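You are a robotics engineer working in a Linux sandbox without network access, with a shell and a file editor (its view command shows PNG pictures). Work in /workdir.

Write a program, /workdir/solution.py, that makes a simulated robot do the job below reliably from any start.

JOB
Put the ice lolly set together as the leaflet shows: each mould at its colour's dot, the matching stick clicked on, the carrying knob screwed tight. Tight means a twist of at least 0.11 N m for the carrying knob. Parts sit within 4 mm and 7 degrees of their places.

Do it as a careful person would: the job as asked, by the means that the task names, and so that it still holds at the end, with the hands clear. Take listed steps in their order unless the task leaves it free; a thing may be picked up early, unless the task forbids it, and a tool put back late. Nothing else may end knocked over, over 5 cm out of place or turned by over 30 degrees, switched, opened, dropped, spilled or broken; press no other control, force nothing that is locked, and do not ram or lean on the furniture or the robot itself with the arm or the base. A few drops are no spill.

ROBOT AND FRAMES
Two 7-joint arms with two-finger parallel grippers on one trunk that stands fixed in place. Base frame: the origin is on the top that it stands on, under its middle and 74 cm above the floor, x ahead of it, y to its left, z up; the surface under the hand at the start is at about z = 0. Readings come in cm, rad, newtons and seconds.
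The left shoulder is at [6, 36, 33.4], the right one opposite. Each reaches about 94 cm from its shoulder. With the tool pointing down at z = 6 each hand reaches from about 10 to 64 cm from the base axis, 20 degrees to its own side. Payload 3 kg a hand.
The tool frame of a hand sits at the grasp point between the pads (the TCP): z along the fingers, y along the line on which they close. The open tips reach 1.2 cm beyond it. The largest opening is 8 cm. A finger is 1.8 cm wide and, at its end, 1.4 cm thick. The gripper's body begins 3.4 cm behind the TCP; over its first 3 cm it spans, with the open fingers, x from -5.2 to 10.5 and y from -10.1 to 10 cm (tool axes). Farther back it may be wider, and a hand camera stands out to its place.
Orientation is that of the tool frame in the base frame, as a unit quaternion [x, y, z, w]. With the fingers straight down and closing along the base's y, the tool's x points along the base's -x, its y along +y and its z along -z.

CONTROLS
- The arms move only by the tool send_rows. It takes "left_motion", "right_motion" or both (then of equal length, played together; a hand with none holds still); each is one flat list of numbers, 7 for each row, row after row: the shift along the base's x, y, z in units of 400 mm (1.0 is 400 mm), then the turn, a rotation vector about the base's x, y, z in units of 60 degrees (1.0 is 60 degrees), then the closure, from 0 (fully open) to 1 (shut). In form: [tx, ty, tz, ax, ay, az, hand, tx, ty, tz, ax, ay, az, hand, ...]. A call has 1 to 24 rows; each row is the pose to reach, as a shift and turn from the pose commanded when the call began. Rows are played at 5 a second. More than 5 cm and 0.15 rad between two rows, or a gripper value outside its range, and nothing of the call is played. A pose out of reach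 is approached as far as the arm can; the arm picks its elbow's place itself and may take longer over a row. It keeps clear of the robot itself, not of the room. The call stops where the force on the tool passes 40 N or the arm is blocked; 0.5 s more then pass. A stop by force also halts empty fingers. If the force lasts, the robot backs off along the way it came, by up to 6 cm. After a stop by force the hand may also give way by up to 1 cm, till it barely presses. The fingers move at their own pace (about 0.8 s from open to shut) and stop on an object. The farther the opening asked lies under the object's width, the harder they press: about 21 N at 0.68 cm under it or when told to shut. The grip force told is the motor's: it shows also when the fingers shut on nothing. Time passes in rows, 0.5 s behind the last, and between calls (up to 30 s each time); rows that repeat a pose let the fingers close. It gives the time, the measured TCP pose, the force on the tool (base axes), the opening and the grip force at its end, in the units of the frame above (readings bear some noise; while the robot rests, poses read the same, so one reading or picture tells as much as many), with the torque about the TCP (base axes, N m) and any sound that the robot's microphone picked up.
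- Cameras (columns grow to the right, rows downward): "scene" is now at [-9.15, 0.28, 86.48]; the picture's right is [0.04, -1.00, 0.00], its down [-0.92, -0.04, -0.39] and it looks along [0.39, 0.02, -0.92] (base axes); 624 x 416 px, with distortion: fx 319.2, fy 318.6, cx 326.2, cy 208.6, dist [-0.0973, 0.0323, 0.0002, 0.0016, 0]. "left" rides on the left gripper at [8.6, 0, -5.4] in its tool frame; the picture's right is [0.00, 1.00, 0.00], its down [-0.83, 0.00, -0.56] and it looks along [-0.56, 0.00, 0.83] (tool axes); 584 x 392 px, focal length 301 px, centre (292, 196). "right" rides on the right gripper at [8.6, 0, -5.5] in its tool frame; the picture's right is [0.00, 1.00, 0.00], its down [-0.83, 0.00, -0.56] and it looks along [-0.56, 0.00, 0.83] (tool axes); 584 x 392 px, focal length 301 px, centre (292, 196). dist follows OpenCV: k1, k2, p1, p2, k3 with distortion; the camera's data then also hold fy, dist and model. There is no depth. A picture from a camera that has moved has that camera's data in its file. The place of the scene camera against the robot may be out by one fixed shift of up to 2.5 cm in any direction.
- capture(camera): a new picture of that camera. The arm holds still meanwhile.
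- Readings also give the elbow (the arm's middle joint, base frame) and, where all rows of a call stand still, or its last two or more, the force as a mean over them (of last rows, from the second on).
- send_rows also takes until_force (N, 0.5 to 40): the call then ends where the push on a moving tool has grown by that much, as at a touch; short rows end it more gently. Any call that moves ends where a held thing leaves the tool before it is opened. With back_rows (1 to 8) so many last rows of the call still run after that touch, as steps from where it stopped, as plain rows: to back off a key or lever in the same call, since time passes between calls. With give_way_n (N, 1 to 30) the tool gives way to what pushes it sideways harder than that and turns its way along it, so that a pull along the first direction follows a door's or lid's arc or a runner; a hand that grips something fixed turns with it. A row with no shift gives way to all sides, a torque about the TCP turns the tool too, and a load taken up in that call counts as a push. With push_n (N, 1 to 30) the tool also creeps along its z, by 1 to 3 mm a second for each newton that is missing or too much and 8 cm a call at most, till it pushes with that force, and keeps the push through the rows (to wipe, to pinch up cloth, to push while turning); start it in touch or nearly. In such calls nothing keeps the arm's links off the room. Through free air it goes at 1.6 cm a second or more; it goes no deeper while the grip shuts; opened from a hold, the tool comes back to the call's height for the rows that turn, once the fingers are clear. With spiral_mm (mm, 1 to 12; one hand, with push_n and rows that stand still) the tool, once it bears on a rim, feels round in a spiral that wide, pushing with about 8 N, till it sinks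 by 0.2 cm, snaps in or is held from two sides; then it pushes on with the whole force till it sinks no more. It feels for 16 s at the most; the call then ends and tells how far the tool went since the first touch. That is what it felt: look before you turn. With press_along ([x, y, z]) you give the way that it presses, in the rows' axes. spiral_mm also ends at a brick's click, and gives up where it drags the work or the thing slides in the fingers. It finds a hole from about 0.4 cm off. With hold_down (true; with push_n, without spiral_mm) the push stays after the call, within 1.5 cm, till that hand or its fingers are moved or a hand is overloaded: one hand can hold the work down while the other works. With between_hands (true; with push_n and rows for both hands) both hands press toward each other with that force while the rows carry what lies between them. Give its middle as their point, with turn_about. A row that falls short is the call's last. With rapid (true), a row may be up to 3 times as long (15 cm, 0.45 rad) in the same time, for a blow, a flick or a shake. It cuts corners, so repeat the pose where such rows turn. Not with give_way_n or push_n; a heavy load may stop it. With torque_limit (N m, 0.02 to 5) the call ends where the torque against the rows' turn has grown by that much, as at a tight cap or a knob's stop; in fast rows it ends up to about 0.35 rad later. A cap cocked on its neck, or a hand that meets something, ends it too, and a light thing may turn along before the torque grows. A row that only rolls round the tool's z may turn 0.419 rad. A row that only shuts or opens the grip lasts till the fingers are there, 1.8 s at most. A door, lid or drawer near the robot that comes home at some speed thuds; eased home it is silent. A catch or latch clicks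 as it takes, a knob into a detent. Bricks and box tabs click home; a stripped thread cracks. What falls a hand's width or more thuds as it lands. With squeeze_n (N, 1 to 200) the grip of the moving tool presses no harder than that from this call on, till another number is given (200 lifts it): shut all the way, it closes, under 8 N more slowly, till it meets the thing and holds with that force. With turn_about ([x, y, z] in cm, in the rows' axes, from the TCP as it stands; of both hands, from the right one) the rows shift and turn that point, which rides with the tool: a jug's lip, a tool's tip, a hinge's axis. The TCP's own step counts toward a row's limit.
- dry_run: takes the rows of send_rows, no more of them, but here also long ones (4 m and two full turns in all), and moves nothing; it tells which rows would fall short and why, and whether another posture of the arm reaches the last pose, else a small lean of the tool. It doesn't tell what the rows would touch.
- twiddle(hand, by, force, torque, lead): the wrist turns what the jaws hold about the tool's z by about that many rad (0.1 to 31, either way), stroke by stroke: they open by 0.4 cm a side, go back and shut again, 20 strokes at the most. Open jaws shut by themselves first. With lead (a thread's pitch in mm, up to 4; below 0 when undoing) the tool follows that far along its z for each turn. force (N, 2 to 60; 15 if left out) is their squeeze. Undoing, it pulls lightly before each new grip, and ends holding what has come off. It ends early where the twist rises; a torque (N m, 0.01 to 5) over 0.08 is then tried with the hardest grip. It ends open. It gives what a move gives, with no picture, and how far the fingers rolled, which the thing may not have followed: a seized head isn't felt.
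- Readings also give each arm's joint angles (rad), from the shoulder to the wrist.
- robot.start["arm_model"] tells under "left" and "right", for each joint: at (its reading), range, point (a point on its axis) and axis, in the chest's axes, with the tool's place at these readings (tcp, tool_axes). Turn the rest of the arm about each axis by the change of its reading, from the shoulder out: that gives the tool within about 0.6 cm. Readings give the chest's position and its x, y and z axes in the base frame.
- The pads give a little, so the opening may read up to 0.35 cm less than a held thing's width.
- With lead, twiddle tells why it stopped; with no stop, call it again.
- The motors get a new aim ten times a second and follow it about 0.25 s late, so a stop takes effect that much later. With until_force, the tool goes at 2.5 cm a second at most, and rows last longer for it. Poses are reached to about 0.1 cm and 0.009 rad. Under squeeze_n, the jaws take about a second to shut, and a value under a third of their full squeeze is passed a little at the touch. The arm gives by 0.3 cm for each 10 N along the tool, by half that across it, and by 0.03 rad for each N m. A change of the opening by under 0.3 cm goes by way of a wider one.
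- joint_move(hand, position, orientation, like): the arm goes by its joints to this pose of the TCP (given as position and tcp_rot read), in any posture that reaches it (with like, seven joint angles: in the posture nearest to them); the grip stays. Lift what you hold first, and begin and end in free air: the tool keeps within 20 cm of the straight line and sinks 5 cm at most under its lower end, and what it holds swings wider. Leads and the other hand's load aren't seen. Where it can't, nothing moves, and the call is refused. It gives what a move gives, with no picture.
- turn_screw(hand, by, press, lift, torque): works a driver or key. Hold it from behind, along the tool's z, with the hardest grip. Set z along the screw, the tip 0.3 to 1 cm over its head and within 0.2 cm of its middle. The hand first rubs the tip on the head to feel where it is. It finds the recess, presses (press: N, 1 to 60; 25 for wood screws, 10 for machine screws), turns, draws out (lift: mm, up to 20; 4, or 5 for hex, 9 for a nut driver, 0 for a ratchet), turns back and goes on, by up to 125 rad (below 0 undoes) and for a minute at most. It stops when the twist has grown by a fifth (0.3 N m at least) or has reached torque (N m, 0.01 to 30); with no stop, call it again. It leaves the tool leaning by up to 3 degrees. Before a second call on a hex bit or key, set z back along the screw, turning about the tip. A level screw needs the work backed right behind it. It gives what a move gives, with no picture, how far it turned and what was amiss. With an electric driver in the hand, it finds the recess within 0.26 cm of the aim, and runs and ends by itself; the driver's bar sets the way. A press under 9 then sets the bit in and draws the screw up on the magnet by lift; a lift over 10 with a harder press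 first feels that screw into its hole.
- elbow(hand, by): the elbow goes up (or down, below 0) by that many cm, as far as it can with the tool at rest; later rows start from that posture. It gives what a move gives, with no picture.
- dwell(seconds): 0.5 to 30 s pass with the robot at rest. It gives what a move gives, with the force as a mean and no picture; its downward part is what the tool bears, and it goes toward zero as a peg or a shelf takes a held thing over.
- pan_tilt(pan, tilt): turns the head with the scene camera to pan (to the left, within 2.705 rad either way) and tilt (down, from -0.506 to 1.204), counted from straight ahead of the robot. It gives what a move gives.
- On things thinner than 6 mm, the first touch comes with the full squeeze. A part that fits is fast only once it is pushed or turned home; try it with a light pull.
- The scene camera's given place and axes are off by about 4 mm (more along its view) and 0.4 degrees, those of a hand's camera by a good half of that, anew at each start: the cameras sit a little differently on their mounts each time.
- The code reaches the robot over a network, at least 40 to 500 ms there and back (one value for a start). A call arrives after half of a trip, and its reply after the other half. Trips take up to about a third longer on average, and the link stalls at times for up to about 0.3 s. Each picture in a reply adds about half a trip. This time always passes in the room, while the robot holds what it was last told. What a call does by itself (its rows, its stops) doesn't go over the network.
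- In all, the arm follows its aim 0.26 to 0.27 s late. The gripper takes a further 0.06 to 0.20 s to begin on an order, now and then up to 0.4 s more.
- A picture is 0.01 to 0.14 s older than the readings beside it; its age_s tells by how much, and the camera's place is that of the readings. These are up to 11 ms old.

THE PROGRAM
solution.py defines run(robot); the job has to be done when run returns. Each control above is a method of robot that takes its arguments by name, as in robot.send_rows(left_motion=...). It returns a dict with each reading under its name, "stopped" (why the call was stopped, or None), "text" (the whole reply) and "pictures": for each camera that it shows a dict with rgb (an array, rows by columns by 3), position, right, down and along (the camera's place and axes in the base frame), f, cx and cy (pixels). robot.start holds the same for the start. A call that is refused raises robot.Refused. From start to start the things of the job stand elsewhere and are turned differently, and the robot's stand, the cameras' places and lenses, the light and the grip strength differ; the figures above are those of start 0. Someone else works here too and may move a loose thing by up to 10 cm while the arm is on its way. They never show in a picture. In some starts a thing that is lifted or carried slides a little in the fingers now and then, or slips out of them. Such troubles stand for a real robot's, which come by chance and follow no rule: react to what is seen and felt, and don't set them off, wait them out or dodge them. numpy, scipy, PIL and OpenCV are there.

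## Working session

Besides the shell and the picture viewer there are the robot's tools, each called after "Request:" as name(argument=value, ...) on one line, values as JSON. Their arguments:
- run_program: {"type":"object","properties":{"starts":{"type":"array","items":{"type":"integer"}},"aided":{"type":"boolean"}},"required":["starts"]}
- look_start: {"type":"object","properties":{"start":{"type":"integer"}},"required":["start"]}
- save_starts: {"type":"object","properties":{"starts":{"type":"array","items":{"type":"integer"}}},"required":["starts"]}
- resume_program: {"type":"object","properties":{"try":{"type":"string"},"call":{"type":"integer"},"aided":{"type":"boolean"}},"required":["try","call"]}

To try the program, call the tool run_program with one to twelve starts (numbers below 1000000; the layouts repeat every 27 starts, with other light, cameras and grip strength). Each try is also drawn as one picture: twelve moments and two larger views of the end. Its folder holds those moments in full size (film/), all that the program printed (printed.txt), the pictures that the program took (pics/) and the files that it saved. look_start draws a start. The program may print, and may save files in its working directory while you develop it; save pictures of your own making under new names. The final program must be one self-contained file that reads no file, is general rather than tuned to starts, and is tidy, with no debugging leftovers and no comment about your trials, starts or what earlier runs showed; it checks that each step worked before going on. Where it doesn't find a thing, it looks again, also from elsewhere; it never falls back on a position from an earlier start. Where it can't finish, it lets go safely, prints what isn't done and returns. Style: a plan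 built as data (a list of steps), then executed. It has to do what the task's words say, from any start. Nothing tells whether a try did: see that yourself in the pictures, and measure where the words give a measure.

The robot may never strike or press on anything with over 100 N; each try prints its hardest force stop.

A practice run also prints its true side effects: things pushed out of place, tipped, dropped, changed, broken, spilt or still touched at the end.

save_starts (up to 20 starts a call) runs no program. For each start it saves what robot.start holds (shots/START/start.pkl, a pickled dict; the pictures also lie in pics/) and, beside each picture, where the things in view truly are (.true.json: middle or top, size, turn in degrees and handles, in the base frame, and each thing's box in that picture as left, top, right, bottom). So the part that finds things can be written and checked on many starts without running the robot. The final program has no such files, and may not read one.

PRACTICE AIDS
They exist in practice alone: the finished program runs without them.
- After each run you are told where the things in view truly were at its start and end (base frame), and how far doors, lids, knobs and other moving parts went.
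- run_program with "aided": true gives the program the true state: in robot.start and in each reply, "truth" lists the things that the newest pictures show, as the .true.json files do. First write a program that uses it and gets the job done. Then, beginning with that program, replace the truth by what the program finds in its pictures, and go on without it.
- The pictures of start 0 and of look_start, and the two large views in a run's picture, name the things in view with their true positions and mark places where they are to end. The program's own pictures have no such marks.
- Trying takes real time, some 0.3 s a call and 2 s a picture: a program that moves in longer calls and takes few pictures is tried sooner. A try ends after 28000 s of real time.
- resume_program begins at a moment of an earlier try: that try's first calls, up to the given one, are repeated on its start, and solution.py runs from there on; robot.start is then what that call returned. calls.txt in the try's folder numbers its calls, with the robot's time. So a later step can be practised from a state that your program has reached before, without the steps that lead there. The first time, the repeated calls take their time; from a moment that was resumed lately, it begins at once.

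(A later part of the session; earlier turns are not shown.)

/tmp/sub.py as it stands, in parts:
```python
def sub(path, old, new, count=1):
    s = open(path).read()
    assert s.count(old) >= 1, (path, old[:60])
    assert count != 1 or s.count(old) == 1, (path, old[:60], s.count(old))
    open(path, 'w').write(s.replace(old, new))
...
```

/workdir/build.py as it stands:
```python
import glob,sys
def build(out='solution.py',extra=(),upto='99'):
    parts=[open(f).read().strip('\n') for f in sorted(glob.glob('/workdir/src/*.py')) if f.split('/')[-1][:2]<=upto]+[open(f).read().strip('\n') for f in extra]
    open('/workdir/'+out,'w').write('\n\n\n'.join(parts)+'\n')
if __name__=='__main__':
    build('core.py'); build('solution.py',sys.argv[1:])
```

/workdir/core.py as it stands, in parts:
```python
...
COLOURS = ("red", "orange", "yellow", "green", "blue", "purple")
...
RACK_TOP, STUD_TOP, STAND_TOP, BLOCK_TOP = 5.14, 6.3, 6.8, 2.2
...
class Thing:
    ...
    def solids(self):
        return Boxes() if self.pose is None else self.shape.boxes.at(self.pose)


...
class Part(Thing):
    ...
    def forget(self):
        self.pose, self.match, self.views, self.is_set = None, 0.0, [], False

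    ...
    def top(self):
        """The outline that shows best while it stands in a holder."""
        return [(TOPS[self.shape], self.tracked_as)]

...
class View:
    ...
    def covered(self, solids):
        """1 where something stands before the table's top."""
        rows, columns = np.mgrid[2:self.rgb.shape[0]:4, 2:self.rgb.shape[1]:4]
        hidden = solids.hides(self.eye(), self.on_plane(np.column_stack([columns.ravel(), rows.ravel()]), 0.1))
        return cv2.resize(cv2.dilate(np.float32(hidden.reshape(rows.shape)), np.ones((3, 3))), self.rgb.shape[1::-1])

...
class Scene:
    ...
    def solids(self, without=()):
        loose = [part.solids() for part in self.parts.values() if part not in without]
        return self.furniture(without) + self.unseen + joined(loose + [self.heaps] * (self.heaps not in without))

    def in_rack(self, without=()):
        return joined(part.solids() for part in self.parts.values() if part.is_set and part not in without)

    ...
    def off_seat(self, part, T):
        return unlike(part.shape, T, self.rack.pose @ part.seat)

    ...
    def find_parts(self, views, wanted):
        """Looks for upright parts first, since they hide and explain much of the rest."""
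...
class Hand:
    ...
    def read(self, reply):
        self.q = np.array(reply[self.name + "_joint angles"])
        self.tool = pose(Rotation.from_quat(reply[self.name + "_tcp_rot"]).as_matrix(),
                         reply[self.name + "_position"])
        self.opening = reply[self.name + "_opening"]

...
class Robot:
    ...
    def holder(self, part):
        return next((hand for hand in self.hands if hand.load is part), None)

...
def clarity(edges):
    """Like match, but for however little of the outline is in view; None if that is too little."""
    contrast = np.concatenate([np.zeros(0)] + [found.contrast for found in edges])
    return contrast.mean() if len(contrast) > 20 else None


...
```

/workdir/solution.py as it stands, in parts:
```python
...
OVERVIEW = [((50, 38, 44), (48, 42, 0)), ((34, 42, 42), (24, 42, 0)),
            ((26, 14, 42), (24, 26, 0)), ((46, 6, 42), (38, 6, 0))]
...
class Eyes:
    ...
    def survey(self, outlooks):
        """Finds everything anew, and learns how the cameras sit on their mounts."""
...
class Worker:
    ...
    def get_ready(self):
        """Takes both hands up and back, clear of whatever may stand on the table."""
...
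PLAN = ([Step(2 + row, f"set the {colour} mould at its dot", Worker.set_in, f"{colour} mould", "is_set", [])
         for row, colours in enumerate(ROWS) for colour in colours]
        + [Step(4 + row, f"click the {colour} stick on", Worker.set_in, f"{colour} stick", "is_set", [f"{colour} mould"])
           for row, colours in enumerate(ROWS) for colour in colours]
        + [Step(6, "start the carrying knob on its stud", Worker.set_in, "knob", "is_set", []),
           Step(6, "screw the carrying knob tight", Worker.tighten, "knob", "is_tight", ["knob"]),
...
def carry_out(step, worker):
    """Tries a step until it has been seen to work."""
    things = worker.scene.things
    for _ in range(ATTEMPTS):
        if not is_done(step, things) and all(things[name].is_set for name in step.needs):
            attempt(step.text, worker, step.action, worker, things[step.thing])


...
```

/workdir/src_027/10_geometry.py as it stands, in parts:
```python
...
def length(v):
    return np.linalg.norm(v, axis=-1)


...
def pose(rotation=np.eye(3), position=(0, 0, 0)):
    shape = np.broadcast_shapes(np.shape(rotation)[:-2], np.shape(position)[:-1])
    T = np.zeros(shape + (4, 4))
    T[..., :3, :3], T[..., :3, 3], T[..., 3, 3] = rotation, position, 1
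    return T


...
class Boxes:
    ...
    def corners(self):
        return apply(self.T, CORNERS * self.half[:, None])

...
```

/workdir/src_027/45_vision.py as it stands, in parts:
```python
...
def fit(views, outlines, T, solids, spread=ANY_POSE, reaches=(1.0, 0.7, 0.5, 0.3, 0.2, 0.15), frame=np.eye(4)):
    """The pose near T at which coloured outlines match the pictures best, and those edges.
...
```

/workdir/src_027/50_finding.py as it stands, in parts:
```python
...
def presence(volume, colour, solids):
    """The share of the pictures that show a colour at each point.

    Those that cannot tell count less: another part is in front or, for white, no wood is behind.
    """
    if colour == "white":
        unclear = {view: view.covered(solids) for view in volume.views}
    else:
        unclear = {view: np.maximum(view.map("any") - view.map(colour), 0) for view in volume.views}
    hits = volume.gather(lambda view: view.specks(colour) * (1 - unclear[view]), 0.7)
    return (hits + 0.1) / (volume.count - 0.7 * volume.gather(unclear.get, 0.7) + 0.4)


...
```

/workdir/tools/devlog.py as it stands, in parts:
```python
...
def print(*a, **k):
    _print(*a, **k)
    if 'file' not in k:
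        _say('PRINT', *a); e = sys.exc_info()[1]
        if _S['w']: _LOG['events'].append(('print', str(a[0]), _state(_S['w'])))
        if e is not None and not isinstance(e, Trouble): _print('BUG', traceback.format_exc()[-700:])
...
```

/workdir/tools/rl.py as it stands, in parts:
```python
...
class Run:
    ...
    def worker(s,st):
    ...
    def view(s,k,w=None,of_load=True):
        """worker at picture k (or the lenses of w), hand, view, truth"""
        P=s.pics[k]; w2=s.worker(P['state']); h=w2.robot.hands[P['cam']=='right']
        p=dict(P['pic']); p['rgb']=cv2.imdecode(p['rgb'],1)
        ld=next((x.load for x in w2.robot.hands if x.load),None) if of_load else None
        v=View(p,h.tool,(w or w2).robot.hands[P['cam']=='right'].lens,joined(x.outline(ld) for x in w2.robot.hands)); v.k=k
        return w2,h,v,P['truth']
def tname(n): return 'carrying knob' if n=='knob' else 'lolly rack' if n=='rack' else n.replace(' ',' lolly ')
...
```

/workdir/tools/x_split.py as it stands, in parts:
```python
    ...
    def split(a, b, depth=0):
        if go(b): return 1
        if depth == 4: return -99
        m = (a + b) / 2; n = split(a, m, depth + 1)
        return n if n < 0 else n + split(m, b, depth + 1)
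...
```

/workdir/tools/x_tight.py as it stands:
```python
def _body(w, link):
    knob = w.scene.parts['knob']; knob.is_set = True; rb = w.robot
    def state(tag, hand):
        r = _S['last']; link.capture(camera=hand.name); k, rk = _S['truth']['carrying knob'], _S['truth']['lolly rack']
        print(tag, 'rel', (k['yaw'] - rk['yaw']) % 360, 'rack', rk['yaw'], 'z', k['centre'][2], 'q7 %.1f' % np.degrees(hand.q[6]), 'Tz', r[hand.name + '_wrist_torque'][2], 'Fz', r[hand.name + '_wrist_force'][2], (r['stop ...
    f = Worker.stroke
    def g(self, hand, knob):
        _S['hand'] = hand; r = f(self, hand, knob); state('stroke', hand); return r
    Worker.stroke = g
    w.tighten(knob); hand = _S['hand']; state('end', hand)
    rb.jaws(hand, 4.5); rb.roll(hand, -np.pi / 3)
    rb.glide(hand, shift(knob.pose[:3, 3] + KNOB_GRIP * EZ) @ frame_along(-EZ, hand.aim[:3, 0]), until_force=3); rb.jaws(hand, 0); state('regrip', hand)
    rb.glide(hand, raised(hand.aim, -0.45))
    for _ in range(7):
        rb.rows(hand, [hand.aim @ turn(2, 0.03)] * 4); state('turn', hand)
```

```bash
cd /workdir; cat > /tmp/fresh.py <<'EOF'
def _run(link):
    w = Worker(link); w.get_ready(); w.eyes.survey(OVERVIEW)
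    carry_out(PLAN[12], w)
    _body(w, link)
EOF
./py build.py tools/devlog.py /tmp/fresh.py tools/x_tight.py; sed -i "s/(r\['stopped'\] or '')\[:260\] if tag == 'stroke' else ''/'STOP' if r['stopped'] else ''/" solution.py; grep -m1 "torque grew" runs/028_start608/dev.txt | cut -c100-; grep "torque grew" -r runs/028_start608/calls.txt | head -1
```

```text
': 0.2} stopped in row 14 (right hand): the torque grew by the amount asked; the commanded pose is now the measured one   
```

Request:
run_program(starts=[0,4,608], aided=true)

```text
start 0: the program ran to its end; ended at 331 s after 161 calls; force stops 0; side effects: il knob is still touched; picture: runs/030_start0/film.png
truly, at the start (base frame, cm): lolly rack middle [32.5, 6.2, 3.2], turned 73.0 degrees; red lolly mould middle [33.8, 33.6, 4.5], turned -86.0 degrees; orange lolly mould middle [40.7, 41.9, 4.5], turned -86.0 degrees; yellow lolly mould middle [34.3, 25.8, 4.5], turned -86.0 degrees; green lolly mould middle [41.8, 26.4, 4.5], turned -86.0 degrees; blue lolly mould middle [35.5, 52.8, 4.0], turned 26.0 degrees; purple lolly mould middle [41.2, 34.1, 4.5], turned -86.0 degrees; red lolly stick middle [43.6, -50.2, 1.9], turned -127.0 degrees; orange lolly stick middle [19.4, -39.7, 3.0], turned 179.0 degrees; yellow lolly stick middle [38.5, -21.5, 5.9], turned -90.0 degrees; green lolly stick middle [22.7, -28.2, 3.0], turned 89.0 degrees; blue lolly stick middle [38.5, -13.7, 5.9], turned -90.0 degrees; purple lolly stick middle [15.1, -24.8, 3.0], turned 28.0 degrees; carrying knob middle [20.6, 36.4, 5.2], turned -113.0 degrees; orange t-shirt middle [61.8, -35.3, 3.6]; lolly leaflet middle [59.6, 11.9, 13.3], turned -89.0 degrees
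truly, at the end (base frame, cm): lolly rack middle [32.6, 6.4, 3.2], turned 77.0 degrees; red lolly mould middle [33.8, 33.6, 4.5], turned -86.0 degrees; orange lolly mould middle [40.7, 41.9, 4.5], turned -86.0 degrees; yellow lolly mould middle [34.3, 25.8, 4.5], turned -86.0 degrees; green lolly mould middle [41.8, 26.4, 4.5], turned -86.0 degrees; blue lolly mould middle [35.5, 52.8, 4.0], turned 26.0 degrees; purple lolly mould middle [41.2, 34.1, 4.5], turned -86.0 degrees; red lolly stick middle [43.6, -50.2, 1.9], turned -127.0 degrees; yellow lolly stick middle [38.5, -21.5, 5.9], turned -90.0 degrees; green lolly stick middle [22.7, -28.2, 3.0], turned 89.0 degrees; blue lolly stick middle [38.5, -13.7, 5.9], turned -90.0 degrees; purple lolly stick middle [15.1, -24.8, 3.0], turned 28.0 degrees; carrying knob middle [32.6, 6.4, 10.3], turned 3.0 degrees; lolly leaflet middle [59.6, 11.9, 13.3], turned -89.0 degrees; drying stand middle [34.5, -21.5, 3.4], turned -90.0 degrees; mould block middle [33.8, 33.6, 1.1], turned -86.0 degrees
stroke rel 324.0 rack 73.0 z 10.9 q7 90.7 Tz -0.08 Fz 9.3 
stroke rel 55.0 rack 73.0 z 10.8 q7 90.5 Tz -0.03 Fz 10.5 
stroke rel 146.0 rack 73.0 z 10.7 q7 90.7 Tz -0.01 Fz 10.0 
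stroke rel 237.0 rack 73.0 z 10.6 q7 90.4 Tz 0.02 Fz 12.7 
stroke rel 328.0 rack 73.0 z 10.5 q7 90.3 Tz -0.03 Fz 9.3 
stroke rel 59.0 rack 73.0 z 10.4 q7 90.4 Tz 0.0 Fz 11.3 
stroke rel 150.0 rack 73.0 z 10.3 q7 90.1 Tz 0.02 Fz 12.2 
stroke rel 289.0 rack 74.0 z 10.3 q7 41.4 Tz -0.04 Fz 1.0 STOP
stroke rel 289.0 rack 77.0 z 10.3 q7 -160.1 Tz 0.02 Fz -0.4 STOP
end rel 289.0 rack 77.0 z 10.3 q7 -164.7 Tz 0.01 Fz -0.4 
regrip rel 289.0 rack 77.0 z 10.3 q7 -195.7 Tz 0.01 Fz -0.8 
turn rel 288.0 rack 77.0 z 10.3 q7 -194.6 Tz 0.2 Fz 12.7 
turn rel 287.0 rack 77.0 z 10.3 q7 -193.3 Tz 0.24 Fz 12.5 
turn rel 287.0 rack 77.0 z 10.3 q7 -191.6 Tz 0.38 Fz 11.8 
turn rel 287.0 rack 77.0 z 10.3 q7 -190.2 Tz 0.31 Fz 12.1 
turn rel 286.0 rack 77.0 z 10.3 q7 -188.8 Tz 0.41 Fz 8.4 
turn rel 286.0 rack 77.0 z 10.3 q7 -186.9 Tz 0.27 Fz 10.5 
turn rel 286.0 rack 77.0 z 10.3 q7 -186.0 Tz 0.34 Fz 7.8 
calls 161 pics 35 cpu 50

start 4: the program ran to its end; ended at 384 s after 185 calls; force stops 0; side effects: il knob is still touched; picture: runs/030_start4/film.png
truly, at the start (base frame, cm): lolly rack middle [28.1, 6.5, 3.2], turned -103.0 degrees; red lolly mould middle [34.5, 33.5, 4.5], turned -90.0 degrees; orange lolly mould middle [42.0, 41.3, 4.5], turned -90.0 degrees; yellow lolly mould middle [34.5, 25.7, 4.5], turned -90.0 degrees; green lolly mould middle [42.0, 25.7, 4.5], turned -90.0 degrees; blue lolly mould middle [51.4, 39.6, 4.0], turned 161.0 degrees; purple lolly mould middle [42.0, 33.5, 4.5], turned -90.0 degrees; red lolly stick middle [38.2, -32.3, 5.9], turned -88.0 degrees; orange lolly stick middle [30.2, -32.6, 5.9], turned -88.0 degrees; yellow lolly stick middle [37.9, -24.5, 5.9], turned -88.0 degrees; green lolly stick middle [17.9,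 -10.1, 1.9], turned 77.0 degrees; blue lolly stick middle [41.5, -0.3, 3.0], turned 158.0 degrees; purple lolly stick middle [30.0, -24.8, 5.9], turned -88.0 degrees; carrying knob middle [20.6, 36.4, 5.2], turned 4.0 degrees; green t-shirt middle [61.1, 46.7, 3.2]; lolly leaflet middle [58.4, 10.8, 13.3], turned -88.0 degrees
truly, at the end (base frame, cm): lolly rack middle [27.8, 6.4, 3.2], turned -103.0 degrees; red lolly mould middle [34.5, 33.5, 4.5], turned -90.0 degrees; orange lolly mould middle [42.0, 41.3, 4.5], turned -90.0 degrees; yellow lolly mould middle [34.5, 25.7, 4.5], turned -90.0 degrees; green lolly mould middle [42.0, 25.7, 4.5], turned -90.0 degrees; blue lolly mould middle [51.4, 39.6, 4.0], turned 161.0 degrees; purple lolly mould middle [42.0, 33.5, 4.5], turned -90.0 degrees; red lolly stick middle [38.2, -32.3, 5.9], turned -88.0 degrees; orange lolly stick middle [30.2, -32.6, 5.9], turned -88.0 degrees; yellow lolly stick middle [37.9, -24.5, 5.9], turned -88.0 degrees; green lolly stick middle [17.9, -10.1, 1.9], turned 77.0 degrees; blue lolly stick middle [41.5, -0.3, 3.0], turned 158.0 degrees; purple lolly stick middle [30.0, -24.8, 5.9], turned -88.0 degrees; carrying knob middle [27.8, 6.4, 10.3], turned 61.0 degrees; lolly leaflet middle [58.4, 10.8, 13.3], turned -88.0 degrees; mould block middle [34.5, 33.5, 1.1], turned -90.0 degrees
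stroke rel 207.0 rack -104.0 z 10.9 q7 94.3 Tz 0.0 Fz 14.8 
stroke rel 298.0 rack -104.0 z 10.8 q7 93.7 Tz 0.02 Fz 9.9 
stroke rel 29.0 rack -105.0 z 10.7 q7 93.7 Tz 0.0 Fz 8.6 
stroke rel 119.0 rack -105.0 z 10.6 q7 93.3 Tz -0.01 Fz 11.6 
stroke rel 209.0 rack -105.0 z 10.5 q7 92.8 Tz 0.01 Fz 10.2 
stroke rel 300.0 rack -105.0 z 10.4 q7 93.1 Tz 0.05 Fz 11.4 
stroke rel 30.0 rack -105.0 z 10.3 q7 93.1 Tz -0.02 Fz 9.4 
stroke rel 164.0 rack -104.0 z 10.3 q7 50.3 Tz -0.01 Fz 0.5 STOP
stroke rel 166.0 rack -103.0 z 10.3 q7 -186.2 Tz -0.01 Fz 0.4 STOP
end rel 166.0 rack -103.0 z 10.3 q7 -189.4 Tz -0.02 Fz 0.1 
regrip rel 166.0 rack -103.0 z 10.3 q7 -205.8 Tz 0.02 Fz -0.4 
turn rel 165.0 rack -103.0 z 10.3 q7 -204.5 Tz 0.2 Fz 12.1 
turn rel 164.0 rack -103.0 z 10.3 q7 -202.9 Tz 0.32 Fz 15.1 
turn rel 164.0 rack -103.0 z 10.3 q7 -201.4 Tz 0.39 Fz 15.3 
turn rel 164.0 rack -103.0 z 10.3 q7 -199.8 Tz 0.43 Fz 13.9 
turn rel 164.0 rack -103.0 z 10.3 q7 -198.3 Tz 0.47 Fz 13.6 
turn rel 164.0 rack -103.0 z 10.3 q7 -196.8 Tz 0.55 Fz 13.6 
turn rel 164.0 rack -103.0 z 10.3 q7 -195.2 Tz 0.59 Fz 11.1 
calls 185 pics 41 cpu 63

start 608: the program ran to its end; ended at 337 s after 160 calls; force stops 0; side effects: il knob is still touched; picture: runs/030_start608/film.png
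truly, at the start (base frame, cm): lolly rack middle [29.1, -6.6, 3.2], turned -155.0 degrees; red lolly mould middle [34.5, 18.5, 4.5], turned -90.0 degrees; orange lolly mould middle [39.4, 35.8, 4.0], turned -36.0 degrees; yellow lolly mould middle [34.5, 10.7, 4.5], turned -90.0 degrees; green lolly mould middle [42.0, 10.7, 4.5], turned -90.0 degrees; blue lolly mould middle [30.9, 33.0, 4.0], turned 8.0 degrees; purple lolly mould middle [42.0, 18.5, 4.5], turned -90.0 degrees; red lolly stick middle [40.4, -41.4, 5.9], turned -86.0 degrees; orange lolly stick middle [41.2, -53.8, 3.0], turned -9.0 degrees; yellow lolly stick middle [39.9, -33.6, 5.9], turned -86.0 degrees; green lolly stick middle [24.0, -23.5, 4.7], turned -161.0 degrees; blue lolly stick middle [39.3, -25.8, 5.9], turned -86.0 degrees; purple lolly stick middle [19.5, -33.4, 1.9], turned 137.0 degrees; carrying knob middle [19.1, 26.3, 5.2], turned 123.0 degrees; lolly leaflet middle [60.6, -11.8, 13.3], turned -90.0 degrees; drying stand middle [35.9, -33.8, 3.4], turned -86.0 degrees
truly, at the end (base frame, cm): lolly rack middle [29.3, -6.6, 3.2], turned -152.0 degrees; red lolly mould middle [34.5, 18.5, 4.5], turned -90.0 degrees; orange lolly mould middle [39.4, 35.8, 4.0], turned -36.0 degrees; yellow lolly mould middle [34.5, 10.7, 4.5], turned -90.0 degrees; green lolly mould middle [42.0, 10.7, 4.5], turned -90.0 degrees; blue lolly mould middle [30.9, 33.0, 4.0], turned 8.0 degrees; purple lolly mould middle [42.0, 18.5, 4.5], turned -90.0 degrees; orange lolly stick middle [41.2, -53.8, 3.0], turned -9.0 degrees; yellow lolly stick middle [39.9, -33.6, 5.9], turned -86.0 degrees; green lolly stick middle [24.0, -23.5, 4.7], turned -161.0 degrees; blue lolly stick middle [39.3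, -25.8, 5.9], turned -86.0 degrees; purple lolly stick middle [19.5, -33.4, 1.9], turned 137.0 degrees; carrying knob middle [29.3, -6.6, 10.3], turned -175.0 degrees; mould block middle [34.5, 18.5, 1.1], turned -90.0 degrees; drying stand middle [35.9, -33.8, 3.4], turned -86.0 degrees; lolly leaflet middle [60.6, -11.8, 13.3], turned -90.0 degrees
truly, parts that move: second window handle turns from 0 (shut) to 90 (open) degrees: 0 at the start, 0 to 0 on the way, 0 at the end
stroke rel 9.0 rack -155.0 z 10.9 q7 87.6 Tz 0.02 Fz 12.6 
stroke rel 98.0 rack -155.0 z 10.8 q7 89.3 Tz 0.0 Fz 9.6 
stroke rel 187.0 rack -155.0 z 10.7 q7 90.0 Tz 0.04 Fz 11.5 
stroke rel 278.0 rack -155.0 z 10.6 q7 90.1 Tz -0.01 Fz 13.5 
stroke rel 8.0 rack -155.0 z 10.5 q7 90.3 Tz 0.01 Fz 11.3 
stroke rel 98.0 rack -155.0 z 10.4 q7 89.8 Tz 0.04 Fz 11.1 
stroke rel 188.0 rack -155.0 z 10.3 q7 89.4 Tz 0.0 Fz 11.5 
stroke rel 341.0 rack -154.0 z 10.3 q7 26.9 Tz -0.06 Fz 0.7 STOP
stroke rel 340.0 rack -152.0 z 10.3 q7 -173.8 Tz 0.03 Fz -0.1 STOP
end rel 340.0 rack -152.0 z 10.3 q7 -174.0 Tz 0.0 Fz -1.1 
regrip rel 340.0 rack -152.0 z 10.3 q7 -198.4 Tz 0.03 Fz -0.1 
turn rel 339.0 rack -152.0 z 10.3 q7 -197.5 Tz 0.21 Fz 17.9 
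turn rel 337.0 rack -152.0 z 10.3 q7 -196.4 Tz 0.4 Fz 17.8 
turn rel 337.0 rack -152.0 z 10.3 q7 -195.0 Tz 0.55 Fz 17.5 
turn rel 337.0 rack -152.0 z 10.3 q7 -193.4 Tz 0.54 Fz 16.9 
turn rel 337.0 rack -152.0 z 10.3 q7 -192.0 Tz 0.52 Fz 15.9 
turn rel 337.0 rack -152.0 z 10.3 q7 -190.4 Tz 0.49 Fz 16.2 
turn rel 337.0 rack -152.0 z 10.3 q7 -188.8 Tz 0.42 Fz 15.6 
calls 160 pics 35 cpu 53
```

```bash
cd /workdir; sed -n 150,259p src/45_vision.py; cat > tools/testreview.py <<'EOF'
from rl import *
import glob,os
np.set_printoptions(precision=2,suppress=True,linewidth=200)
for d in sorted(sum([glob.glob(f'/workdir/runs/{r}_start*') for r in sys.argv[1:]],[])):
    R=Run(d); w=R.worker(R.events[-1][2]); sc=w.scene; n=len(R.pics)
    vs=[R.view(k,w)[2] for k in range(n-4,n)]; out=[]
    for c in COLOURS:
        p=sc.parts[c+' stick']
        if not p.is_set: continue
        T,e=fit(vs,p.top(),p.pose,sc.in_rack([p]),np.array([0.4,0.4,0.1,0.15,0.15,0.08]))
        t=R.pics[-1]['truth'].get(tname(p.name),{})
        out.append(f"{np.degrees(np.arccos(T[2,2])):.1f}/{t.get('tilt')} {sc.off_seat(p,T):.2f} c{clarity(e) or 0:.2f}")
    print(os.path.basename(d)[4:],' | '.join(out))
EOF
./py build.py; ./py tools/testreview.py 027 028
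```

```text
        ends = np.cumsum(sides)
        along = np.arange(spacing / 2, ends[-1], spacing)
        side = np.searchsorted(ends, along)
        share = (1 - (ends[side] - along) / sides[side])[:, None]
        at = corners[side] * (1 - share) + np.roll(corners, -1, 0)[side] * share
        beside = view.project(apply(T, at))[0] + 1.5 * outward[side]
        free = np.full(len(at), not shape.is_hole or unit(view.eye() - T[:3, 3]) @ T[:3, 2] > 0.4)
        for _, others, their_outward, _ in hulls:
            if others is not pixels:
                free &= (beside @ their_outward.T - (others * their_outward).sum(1)).max(1) > 0.5
        points.append(at[free])
        normals.append(outward[side][free])
    return np.concatenate(points), np.concatenate(normals)


class Edges:
    """Where the outline of a shape really runs in one picture, looked for near where it should."""

    def __init__(self, view, shape, colour, T, solids, reach):
        points, normals = silhouette(view, shape, T)
        places = apply(T, points)
        pixels, depth = view.project(places)
        across = (normals @ view.pose()[:3, :2].T) * depth[:, None] / view.focus
        lifted = places + 0.3 * unit(view.eye() - places)
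        shown = view.shows(lifted + 2 * across, solids) & view.shows(lifted - across, solids)
        self.view, self.points, self.normals = view, points[shown], normals[shown]
        self.pixels, self.weights, self.contrast = pixels[shown], np.zeros(0), np.zeros(0)
        if shown.any():
            scale = 2 * view.focus / np.median(depth)
            self.trace(colour, shape.is_hole, int(np.clip(reach * scale, 4, 50)), int(np.clip(0.4 * scale, 6, 24)))

    def trace(self, colour, is_hole, half, gloss):
        """Searches half steps of half a pixel to each side.  Gloss may pale so many steps of a rim.

        Wood, and white that is asked for as "pale", may be told from their like by the shading alone.
        """
        steps = np.arange(-half - gloss, half + gloss + 1) / 2
        lines = self.pixels[:, None] + steps[:, None] * self.normals[:, None]
        sure, rgb = sample(self.view.map(colour), lines), np.sqrt(sample(self.view.rgb, lines) + 8)

        def moved(values, by):
            return values[..., gloss + by:values.shape[-1] - gloss + by]

        inside = np.max([moved(sure, -by) * (1 if by < 6 else 0.8) for by in range(2, gloss + 1, 2)], 0)
        light = np.log(rgb ** 2 @ [0.3, 0.59, 0.11])
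        if is_hole:
            step = np.maximum(inside, moved(sure, 3)) * ramp(moved(light, 2) - moved(light, -3), 0, 0.25)
            slope = np.maximum(moved(light, 1) - moved(light, -1), 0)
        else:
            step = np.maximum(inside - (moved(sure, 4) + moved(sure, 6)) / 2, 0)
            if colour in ("pale", "wood"):
                step = np.maximum(step, 0.8 * inside * ramp(np.abs(moved(light, 2) - moved(light, -2)), 0.02, 0.12))
            change = moved(rgb.transpose(2, 0, 1), 1) - moved(rgb.transpose(2, 0, 1), -1)
            slope = np.linalg.norm(change - 0.6 * change.mean(0), axis=0)
        steps = moved(steps, 0)
        fit = np.sqrt(step) * slope * np.exp(-0.5 * (steps / (0.45 * half)) ** 2)
        rows, best = np.arange(len(fit)), fit.argmax(1)
        window = np.clip(best[:, None] + np.arange(-3, 4), 0, 2 * half)
        peak = slope[rows[:, None], window]
        peak = np.maximum(peak - 0.5 * peak.max(1, keepdims=True), 0) + 1e-9
        offset = (peak * steps[window]).sum(1) / peak.sum(1)
        self.pixels = self.pixels + offset[:, None] * self.normals
        self.weights, self.contrast = step[rows, best], step[:, half]

    def misses(self, T):
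        """By how many pixels the outline misses each edge."""
        return ((self.view.project(apply(T, self.points))[0] - self.pixels) * self.normals).sum(-1)


def settle(misses, weights, spread, prior, softness):
    """One robust step for parameters that are zero now; prior is where they are expected."""
    steps = np.vstack([np.zeros(len(spread)), 1e-4 * np.eye(len(spread))])
    values = misses(steps)
    now, slopes = values[0], (values[1:] - values[0]).T / 1e-4
    step = np.zeros(len(spread))
    for _ in range(3):
        trust = 0.5 * weights / (1 + ((now + slopes @ step) / softness) ** 2) / softness ** 2
        information = slopes.T @ (trust[:, None] * slopes) + np.diag(spread ** -2.0)
        step = np.linalg.solve(information, prior / spread ** 2 - slopes.T @ (trust * now))
    return step


ANY_POSE = np.array([3, 3, 3, 0.6, 0.6, 0.6])
UPRIGHT = np.array([3, 3, 1, 0.004, 0.004, 0.6])
ON_TABLE = np.array([3, 3, 1e-3, 1e-4, 1e-4, 0.3])


def fit(views, outlines, T, solids, spread=ANY_POSE, reaches=(1.0, 0.7, 0.5, 0.3, 0.2, 0.15), frame=np.eye(4)):
    """The pose near T at which coloured outlines match the pictures best, and those edges.

    The pose may vary by about spread, in shifts and turns along the axes of frame.
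    """
    expected, axes = T, np.kron(np.eye(2), frame[:3, :3])
    edges = []
    for reach in reaches:
        edges = [Edges(view, shape, colour, T, solids, reach) for view in views for shape, colour in outlines]
        edges = [found for found in edges if len(found.points)]
        if not edges:
            break
        step = settle(lambda steps: np.hstack([found.misses(nudged(T, steps @ axes.T)) for found in edges]),
                      np.concatenate([found.weights for found in edges]), spread,
                      difference(T, expected) @ axes, max(0.6, 4 * reach))
        T = nudged(T, axes @ step)
    return T, edges


def match(edges):
    """From 0 to 1: how much of an outline is really there.  A few points alone count for little."""
    contrast = np.concatenate([np.zeros(0)] + [found.contrast for found in edges])
    return contrast.sum() / (len(contrast) + 25)
start540 1.1/0 0.13 c0.78 | 0.3/1 0.21 c0.61 | 2.2/0 0.32 c0.44 | 0.6/0 0.12 c0.76 | 1.5/0 0.18 c0.78 | 1.7/0 0.18 c0.71
start542 1.4/0 0.16 c0.78 | 0.6/0 0.19 c0.81 | 0.3/0 0.16 c0.66 | 0.8/0 0.23 c0.79 | 1.1/1 0.17 c0.81 | 2.1/1 0.31 c0.79
start543 1.7/1 0.29 c0.75 | 0.7/0 0.11 c0.75 | 2.6/0 0.32 c0.76 | 0.3/0 0.22 c0.77 | 1.0/0 0.17 c0.81 | 1.4/0 0.21 c0.80
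start544 21.0/0 1.96 c0.22 | 0.7/0 1.46 c0.52 | 3.6/0 1.78 c0.50 | 7.9/1 1.06 c0.12 | 0.3/0 1.62 c0.77 | 2.7/0 2.02 c0.64
start546 0.6/1 0.12 c0.69 | 1.6/1 0.17 c0.73 | 0.6/0 0.17 c0.75 | 1.2/0 0.18 c0.77 | 0.7/0 0.18 c0.81 | 1.0/0 0.22 c0.80
start547 0.7/0 0.16 c0.79 | 1.3/0 0.22 c0.79 | 1.4/0 0.17 c0.58 | 0.9/0 0.20 c0.80 | 1.0/0 0.15 c0.82 | 1.4/0 0.20 c0.79
start554 0.8/0 0.22 c0.74 | 2.7/2 0.36 c0.73 | 0.9/0 0.22 c0.76 | 1.3/0 0.21 c0.68 | 0.6/0 0.10 c0.83 | 3.4/2 0.43 c0.79
start555 1.3/0 0.15 c0.74 | 1.0/1 0.18 c0.56 | 1.2/0 0.28 c0.56 | 0.5/1 0.14 c0.78 | 0.6/0 0.21 c0.82 | 0.8/0 0.13 c0.77
start563 0.3/0 0.15 c0.78 | 0.4/0 0.12 c0.81 | 1.0/0 0.22 c0.60 | 0.6/1 0.20 c0.79 | 0.2/0 0.14 c0.82 | 1.6/0 0.25 c0.80
start564 1.1/0 0.18 c0.79 | 1.0/0 0.20 c0.77 | 1.8/0 0.27 c0.70 | 0.9/0 0.14 c0.77 | 0.3/0 0.04 c0.80 | 0.7/0 0.15 c0.83
start600 0.5/0 0.18 c0.67 | 1.4/0 0.16 c0.70 | 0.6/0 0.17 c0.75 | 1.6/0 0.27 c0.77 | 0.7/0 0.16 c0.81 | 0.8/0 0.22 c0.79
start601 1.0/0 0.27 c0.78 | 1.7/0 0.30 c0.79 | 13.9/13 1.78 c0.61 | 1.4/0 0.29 c0.79 | 1.6/0 0.19 c0.82 | 1.1/0 0.16 c0.73
start602 1.1/0 0.15 c0.59 | 2.3/2 0.34 c0.51 | 1.1/0 0.22 c0.53 | 1.1/0 0.17 c0.79 | 0.9/0 0.13 c0.81 | 0.5/0 0.07 c0.78
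start603 2.3/1 0.35 c0.64 | 0.4/0 0.19 c0.47 | 2.2/1 0.37 c0.51 | 1.8/0 0.20 c0.78 | 0.9/0 0.19 c0.82 | 1.5/0 0.31 c0.79
start604 4.9/0 1.89 c0.52 | 0.6/0 1.49 c0.65 | 9.5/0 1.40 c0.10 | 2.7/0 1.76 c0.48 | 0.9/1 1.45 c0.75 | 10.6/0 1.52 c0.20
start605 1.9/0 0.26 c0.56 | 0.4/0 0.22 c0.43 | 0.9/0 0.11 c0.52 | 0.7/0 0.16 c0.77 | 1.0/0 0.26 c0.80 | 1.0/0 0.23 c0.79
start606 1.8/0 0.17 c0.66 | 0.7/1 0.21 c0.73 | 0.8/0 0.24 c0.74 | 1.3/0 0.23 c0.78 | 0.8/0 0.11 c0.81 | 1.3/1 0.19 c0.80
start607 0.3/0 0.14 c0.77 | 1.0/0 0.18 c0.77 | 0.8/1 0.11 c0.81 | 0.5/0 0.15 c0.82 | 1.4/0 0.28 c0.79
start608 1.1/0 0.21 c0.74 | 0.6/0 0.25 c0.69 | 1.0/0 0.20 c0.77 | 0.9/0 0.29 c0.77 | 0.4/0 0.18 c0.79 | 1.4/0 0.26 c0.80
start609 1.3/0 0.12 c0.73 | 0.7/0 0.13 c0.54 | 0.4/1 0.11 c0.52 | 2.4/1 0.37 c0.78 | 1.8/1 0.34 c0.82 | 1.8/0 0.18 c0.75
```

```bash
cd /workdir && cat > /tmp/e4.py <<'EOF'
from sub import sub, between
sub('src/50_finding.py','''        unclear = {view: view.covered(solids) for view in volume.views}
''','''        not_wood = solids[solids.corners()[..., 2].max(-1) > BLOCK_TOP + 0.1]
        unclear = {view: view.covered(not_wood) for view in volume.views}
''')
EOF
./py /tmp/e4.py; ./py build.py; sed -n 95,190p src/10_geometry.py; cat > tools/testfind.py <<'EOF'
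"""testfind.py RUN: replays the later surveys for the knob."""
from rl import *
import time
np.set_printoptions(precision=2,suppress=True,linewidth=200)
for name in sys.argv[1:]:
    R=Run(name); L=open(R.dir+'/dev.txt').read().split('\n'); pics=[]; done=0
    evs=[e for e in R.events if e[0]=='survey']; i=0
    for l in L:
        m=re.search(r'\]   pic (\d+)',l)
        if m: pics.append(int(m.group(1)))
        if '] survey' in l:
            ev=evs[i]; i+=1; w=R.worker(ev[2]); p=w.scene.parts['knob']; old=p.match
            t=next((R.pics[k]['truth']['carrying knob'] for k in pics[-12:] if 'carrying knob' in R.pics[k]['truth']),None)
            if p.is_set or w.robot.holder(p) or t is None or (old>0.6 and length(p.pose[:3,3]-t['centre'])<0.5) or done>2: continue
            done+=1; vs=[R.view(k,w)[2] for k in pics[-12:-4]]; p.forget(); w.scene.find_parts(vs,[p])
            print(name,l.split()[0],'old %.2f new %.2f'%(old,p.match),None if p.pose is None else p.pose[:3,3]-t['centre'],t['centre'],t['tilt'])
EOF
./py tools/testfind.py 028_start607 028_start601 028_start603 028_start605 028_start608 028_start609 028_start600 028_start602
```

```text
class Boxes:
    """A set of boxes: poses (..., n, 4, 4) and half sizes (n, 3)."""

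    def __init__(self, T=np.zeros((0, 4, 4)), half=np.zeros((0, 3))):
        self.T, self.half = T, half

    @staticmethod
    def spanning(*spans):
        """From (x0, x1, y0, y1, z0, z1) for each box."""
        spans = np.array(spans, float).reshape(-1, 3, 2)
        return Boxes(shift(spans.mean(-1)), np.abs(spans[..., 1] - spans[..., 0]) / 2)

    def __len__(self):
        return len(self.half)

    def __add__(self, other):
        return Boxes(np.concatenate([self.T, other.T]), np.concatenate([self.half, other.half]))

    def __getitem__(self, which):
        return Boxes(self.T[which], self.half[which])

    def at(self, T):
        return Boxes(T[..., None, :, :] @ self.T, self.half)

    def grown(self, by):
        return Boxes(self.T, self.half + by)

    def corners(self):
        return apply(self.T, CORNERS * self.half[:, None])

    def local(self, points):
        """Points (..., 3) in the frame of every box: (..., n, 3)."""
        back = inverse(self.T)
        flat = points.reshape(-1, 3) @ back[:, :3, :3].reshape(-1, 3).T + back[:, :3, 3].ravel()
        return flat.reshape(points.shape[:-1] + (len(self), 3))

    def distances(self, points):
        """Signed distance of points (..., 3) to every box: (..., n)."""
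        d = np.abs(self.local(points)) - self.half
        deepest = np.maximum(np.maximum(d[..., 0], d[..., 1]), d[..., 2])
        np.maximum(d, 0, out=d)
        return np.sqrt(np.einsum("...i,...i", d, d)) + np.minimum(deepest, 0)

    def nearest(self, points):
        """Signed distance of points (..., 3) to the nearest box."""
        parts = [self.distances(some).min(-1, initial=99) for some in batches(points.reshape(-1, 3), 3000)]
        return np.concatenate([np.zeros(0)] + parts).reshape(points.shape[:-1])

    def near(self, point, reach):
        return self[self.distances(np.asarray(point, float)) < reach]

    def hides(self, eye, points):
        """Whether a box lies on the line of sight to each point."""
        start, hidden = self.local(eye), [np.zeros(0, bool)]
        for some in batches(points, 3000):
            ray = self.local(some) - start + 1e-9
            a, b = (-self.half - start) / ray, (self.half - start) / ray
            enter, leave = np.minimum(a, b).max(-1), np.maximum(a, b).min(-1)
            hidden.append(((enter < leave) & (enter < 1) & (leave > 0)).any(-1))
        return np.concatenate(hidden)

    def gap(self, moving, enough=3.0):
        """Lower bound of the distance to each of a stack of box sets; below 0 they overlap."""
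        if not len(self) or not len(moving):
            return np.full(moving.T.shape[:-3], 99.0)
        if moving.T.ndim > 3 and len(moving.T) > 200:
            return np.concatenate([self.gap(Boxes(T, moving.half), enough) for T in batches(moving.T, 200)])
        gaps = self.distances(moving.T[..., :3, 3]) - length(moving.half)[:, None]
        close = np.nonzero(gaps < enough)
        M = inverse(self.T)[close[-1]] @ moving.T[close[:-1]]
        a, b = self.half[close[-1]], moving.half[close[-2]]
        R, t = M[:, :3, :3], M[:, :3, 3]
        size = np.abs(R)
        best = np.maximum(np.abs(t) - a - np.einsum("nij,nj->ni", size, b),
                          np.abs(np.einsum("nij,ni->nj", R, t)) - b - np.einsum("nij,ni->nj", size, a))
        one, two = [1, 2, 0], [2, 0, 1]
        across = (np.abs(t[:, two, None] * R[:, one] - t[:, one, None] * R[:, two])
                  - a[:, one, None] * size[:, two] - a[:, two, None] * size[:, one]
                  - b[:, None, one] * size[:, :, two] - b[:, None, two] * size[:, :, one])
        sine = np.sqrt(np.maximum(1 - R * R, 1e-9))
        across = np.where(sine > 0.05, across / sine, -99)
        gaps[close] = np.maximum(np.maximum(best.max(-1), across.max((-1, -2))), gaps[close])
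        return gaps.min((-1, -2))


def joined(sets):
    return sum(sets, Boxes())


def column(radius, low, high, count=4):
    """Boxes that together make an upright prism with twice that many sides."""
    half = radius * np.tan(np.pi / 2 / count)
    side = Boxes.spanning((-radius, radius, -half, half, low, high))
    return joined(side.at(turn(2, k * np.pi / count)) for k in range(count))
028_start607 [547 old 0.30 new 0.90 [-0.01  0.03  0.16] [30.9, 25.1, 3.3] 84
028_start607 [581 old 0.34 new 0.90 [-0.07  0.05  0.17] [30.9, 25.1, 3.3] 84
028_start607 [615 old 0.35 new 0.90 [-0.07  0.05  0.18] [30.9, 25.1, 3.3] 84
028_start601 [519 old 0.52 new 0.84 [ 0.03 -0.07 -0.03] [34.7, 22.4, 3.0] 79
028_start601 [573 old 0.54 new 0.85 [ 0.01 -0.05  0.07] [34.7, 22.4, 3.0] 79
028_start601 [640 old 0.53 new 0.85 [ 0.02 -0.05 -0.04] [34.7, 22.4, 3.0] 79
```

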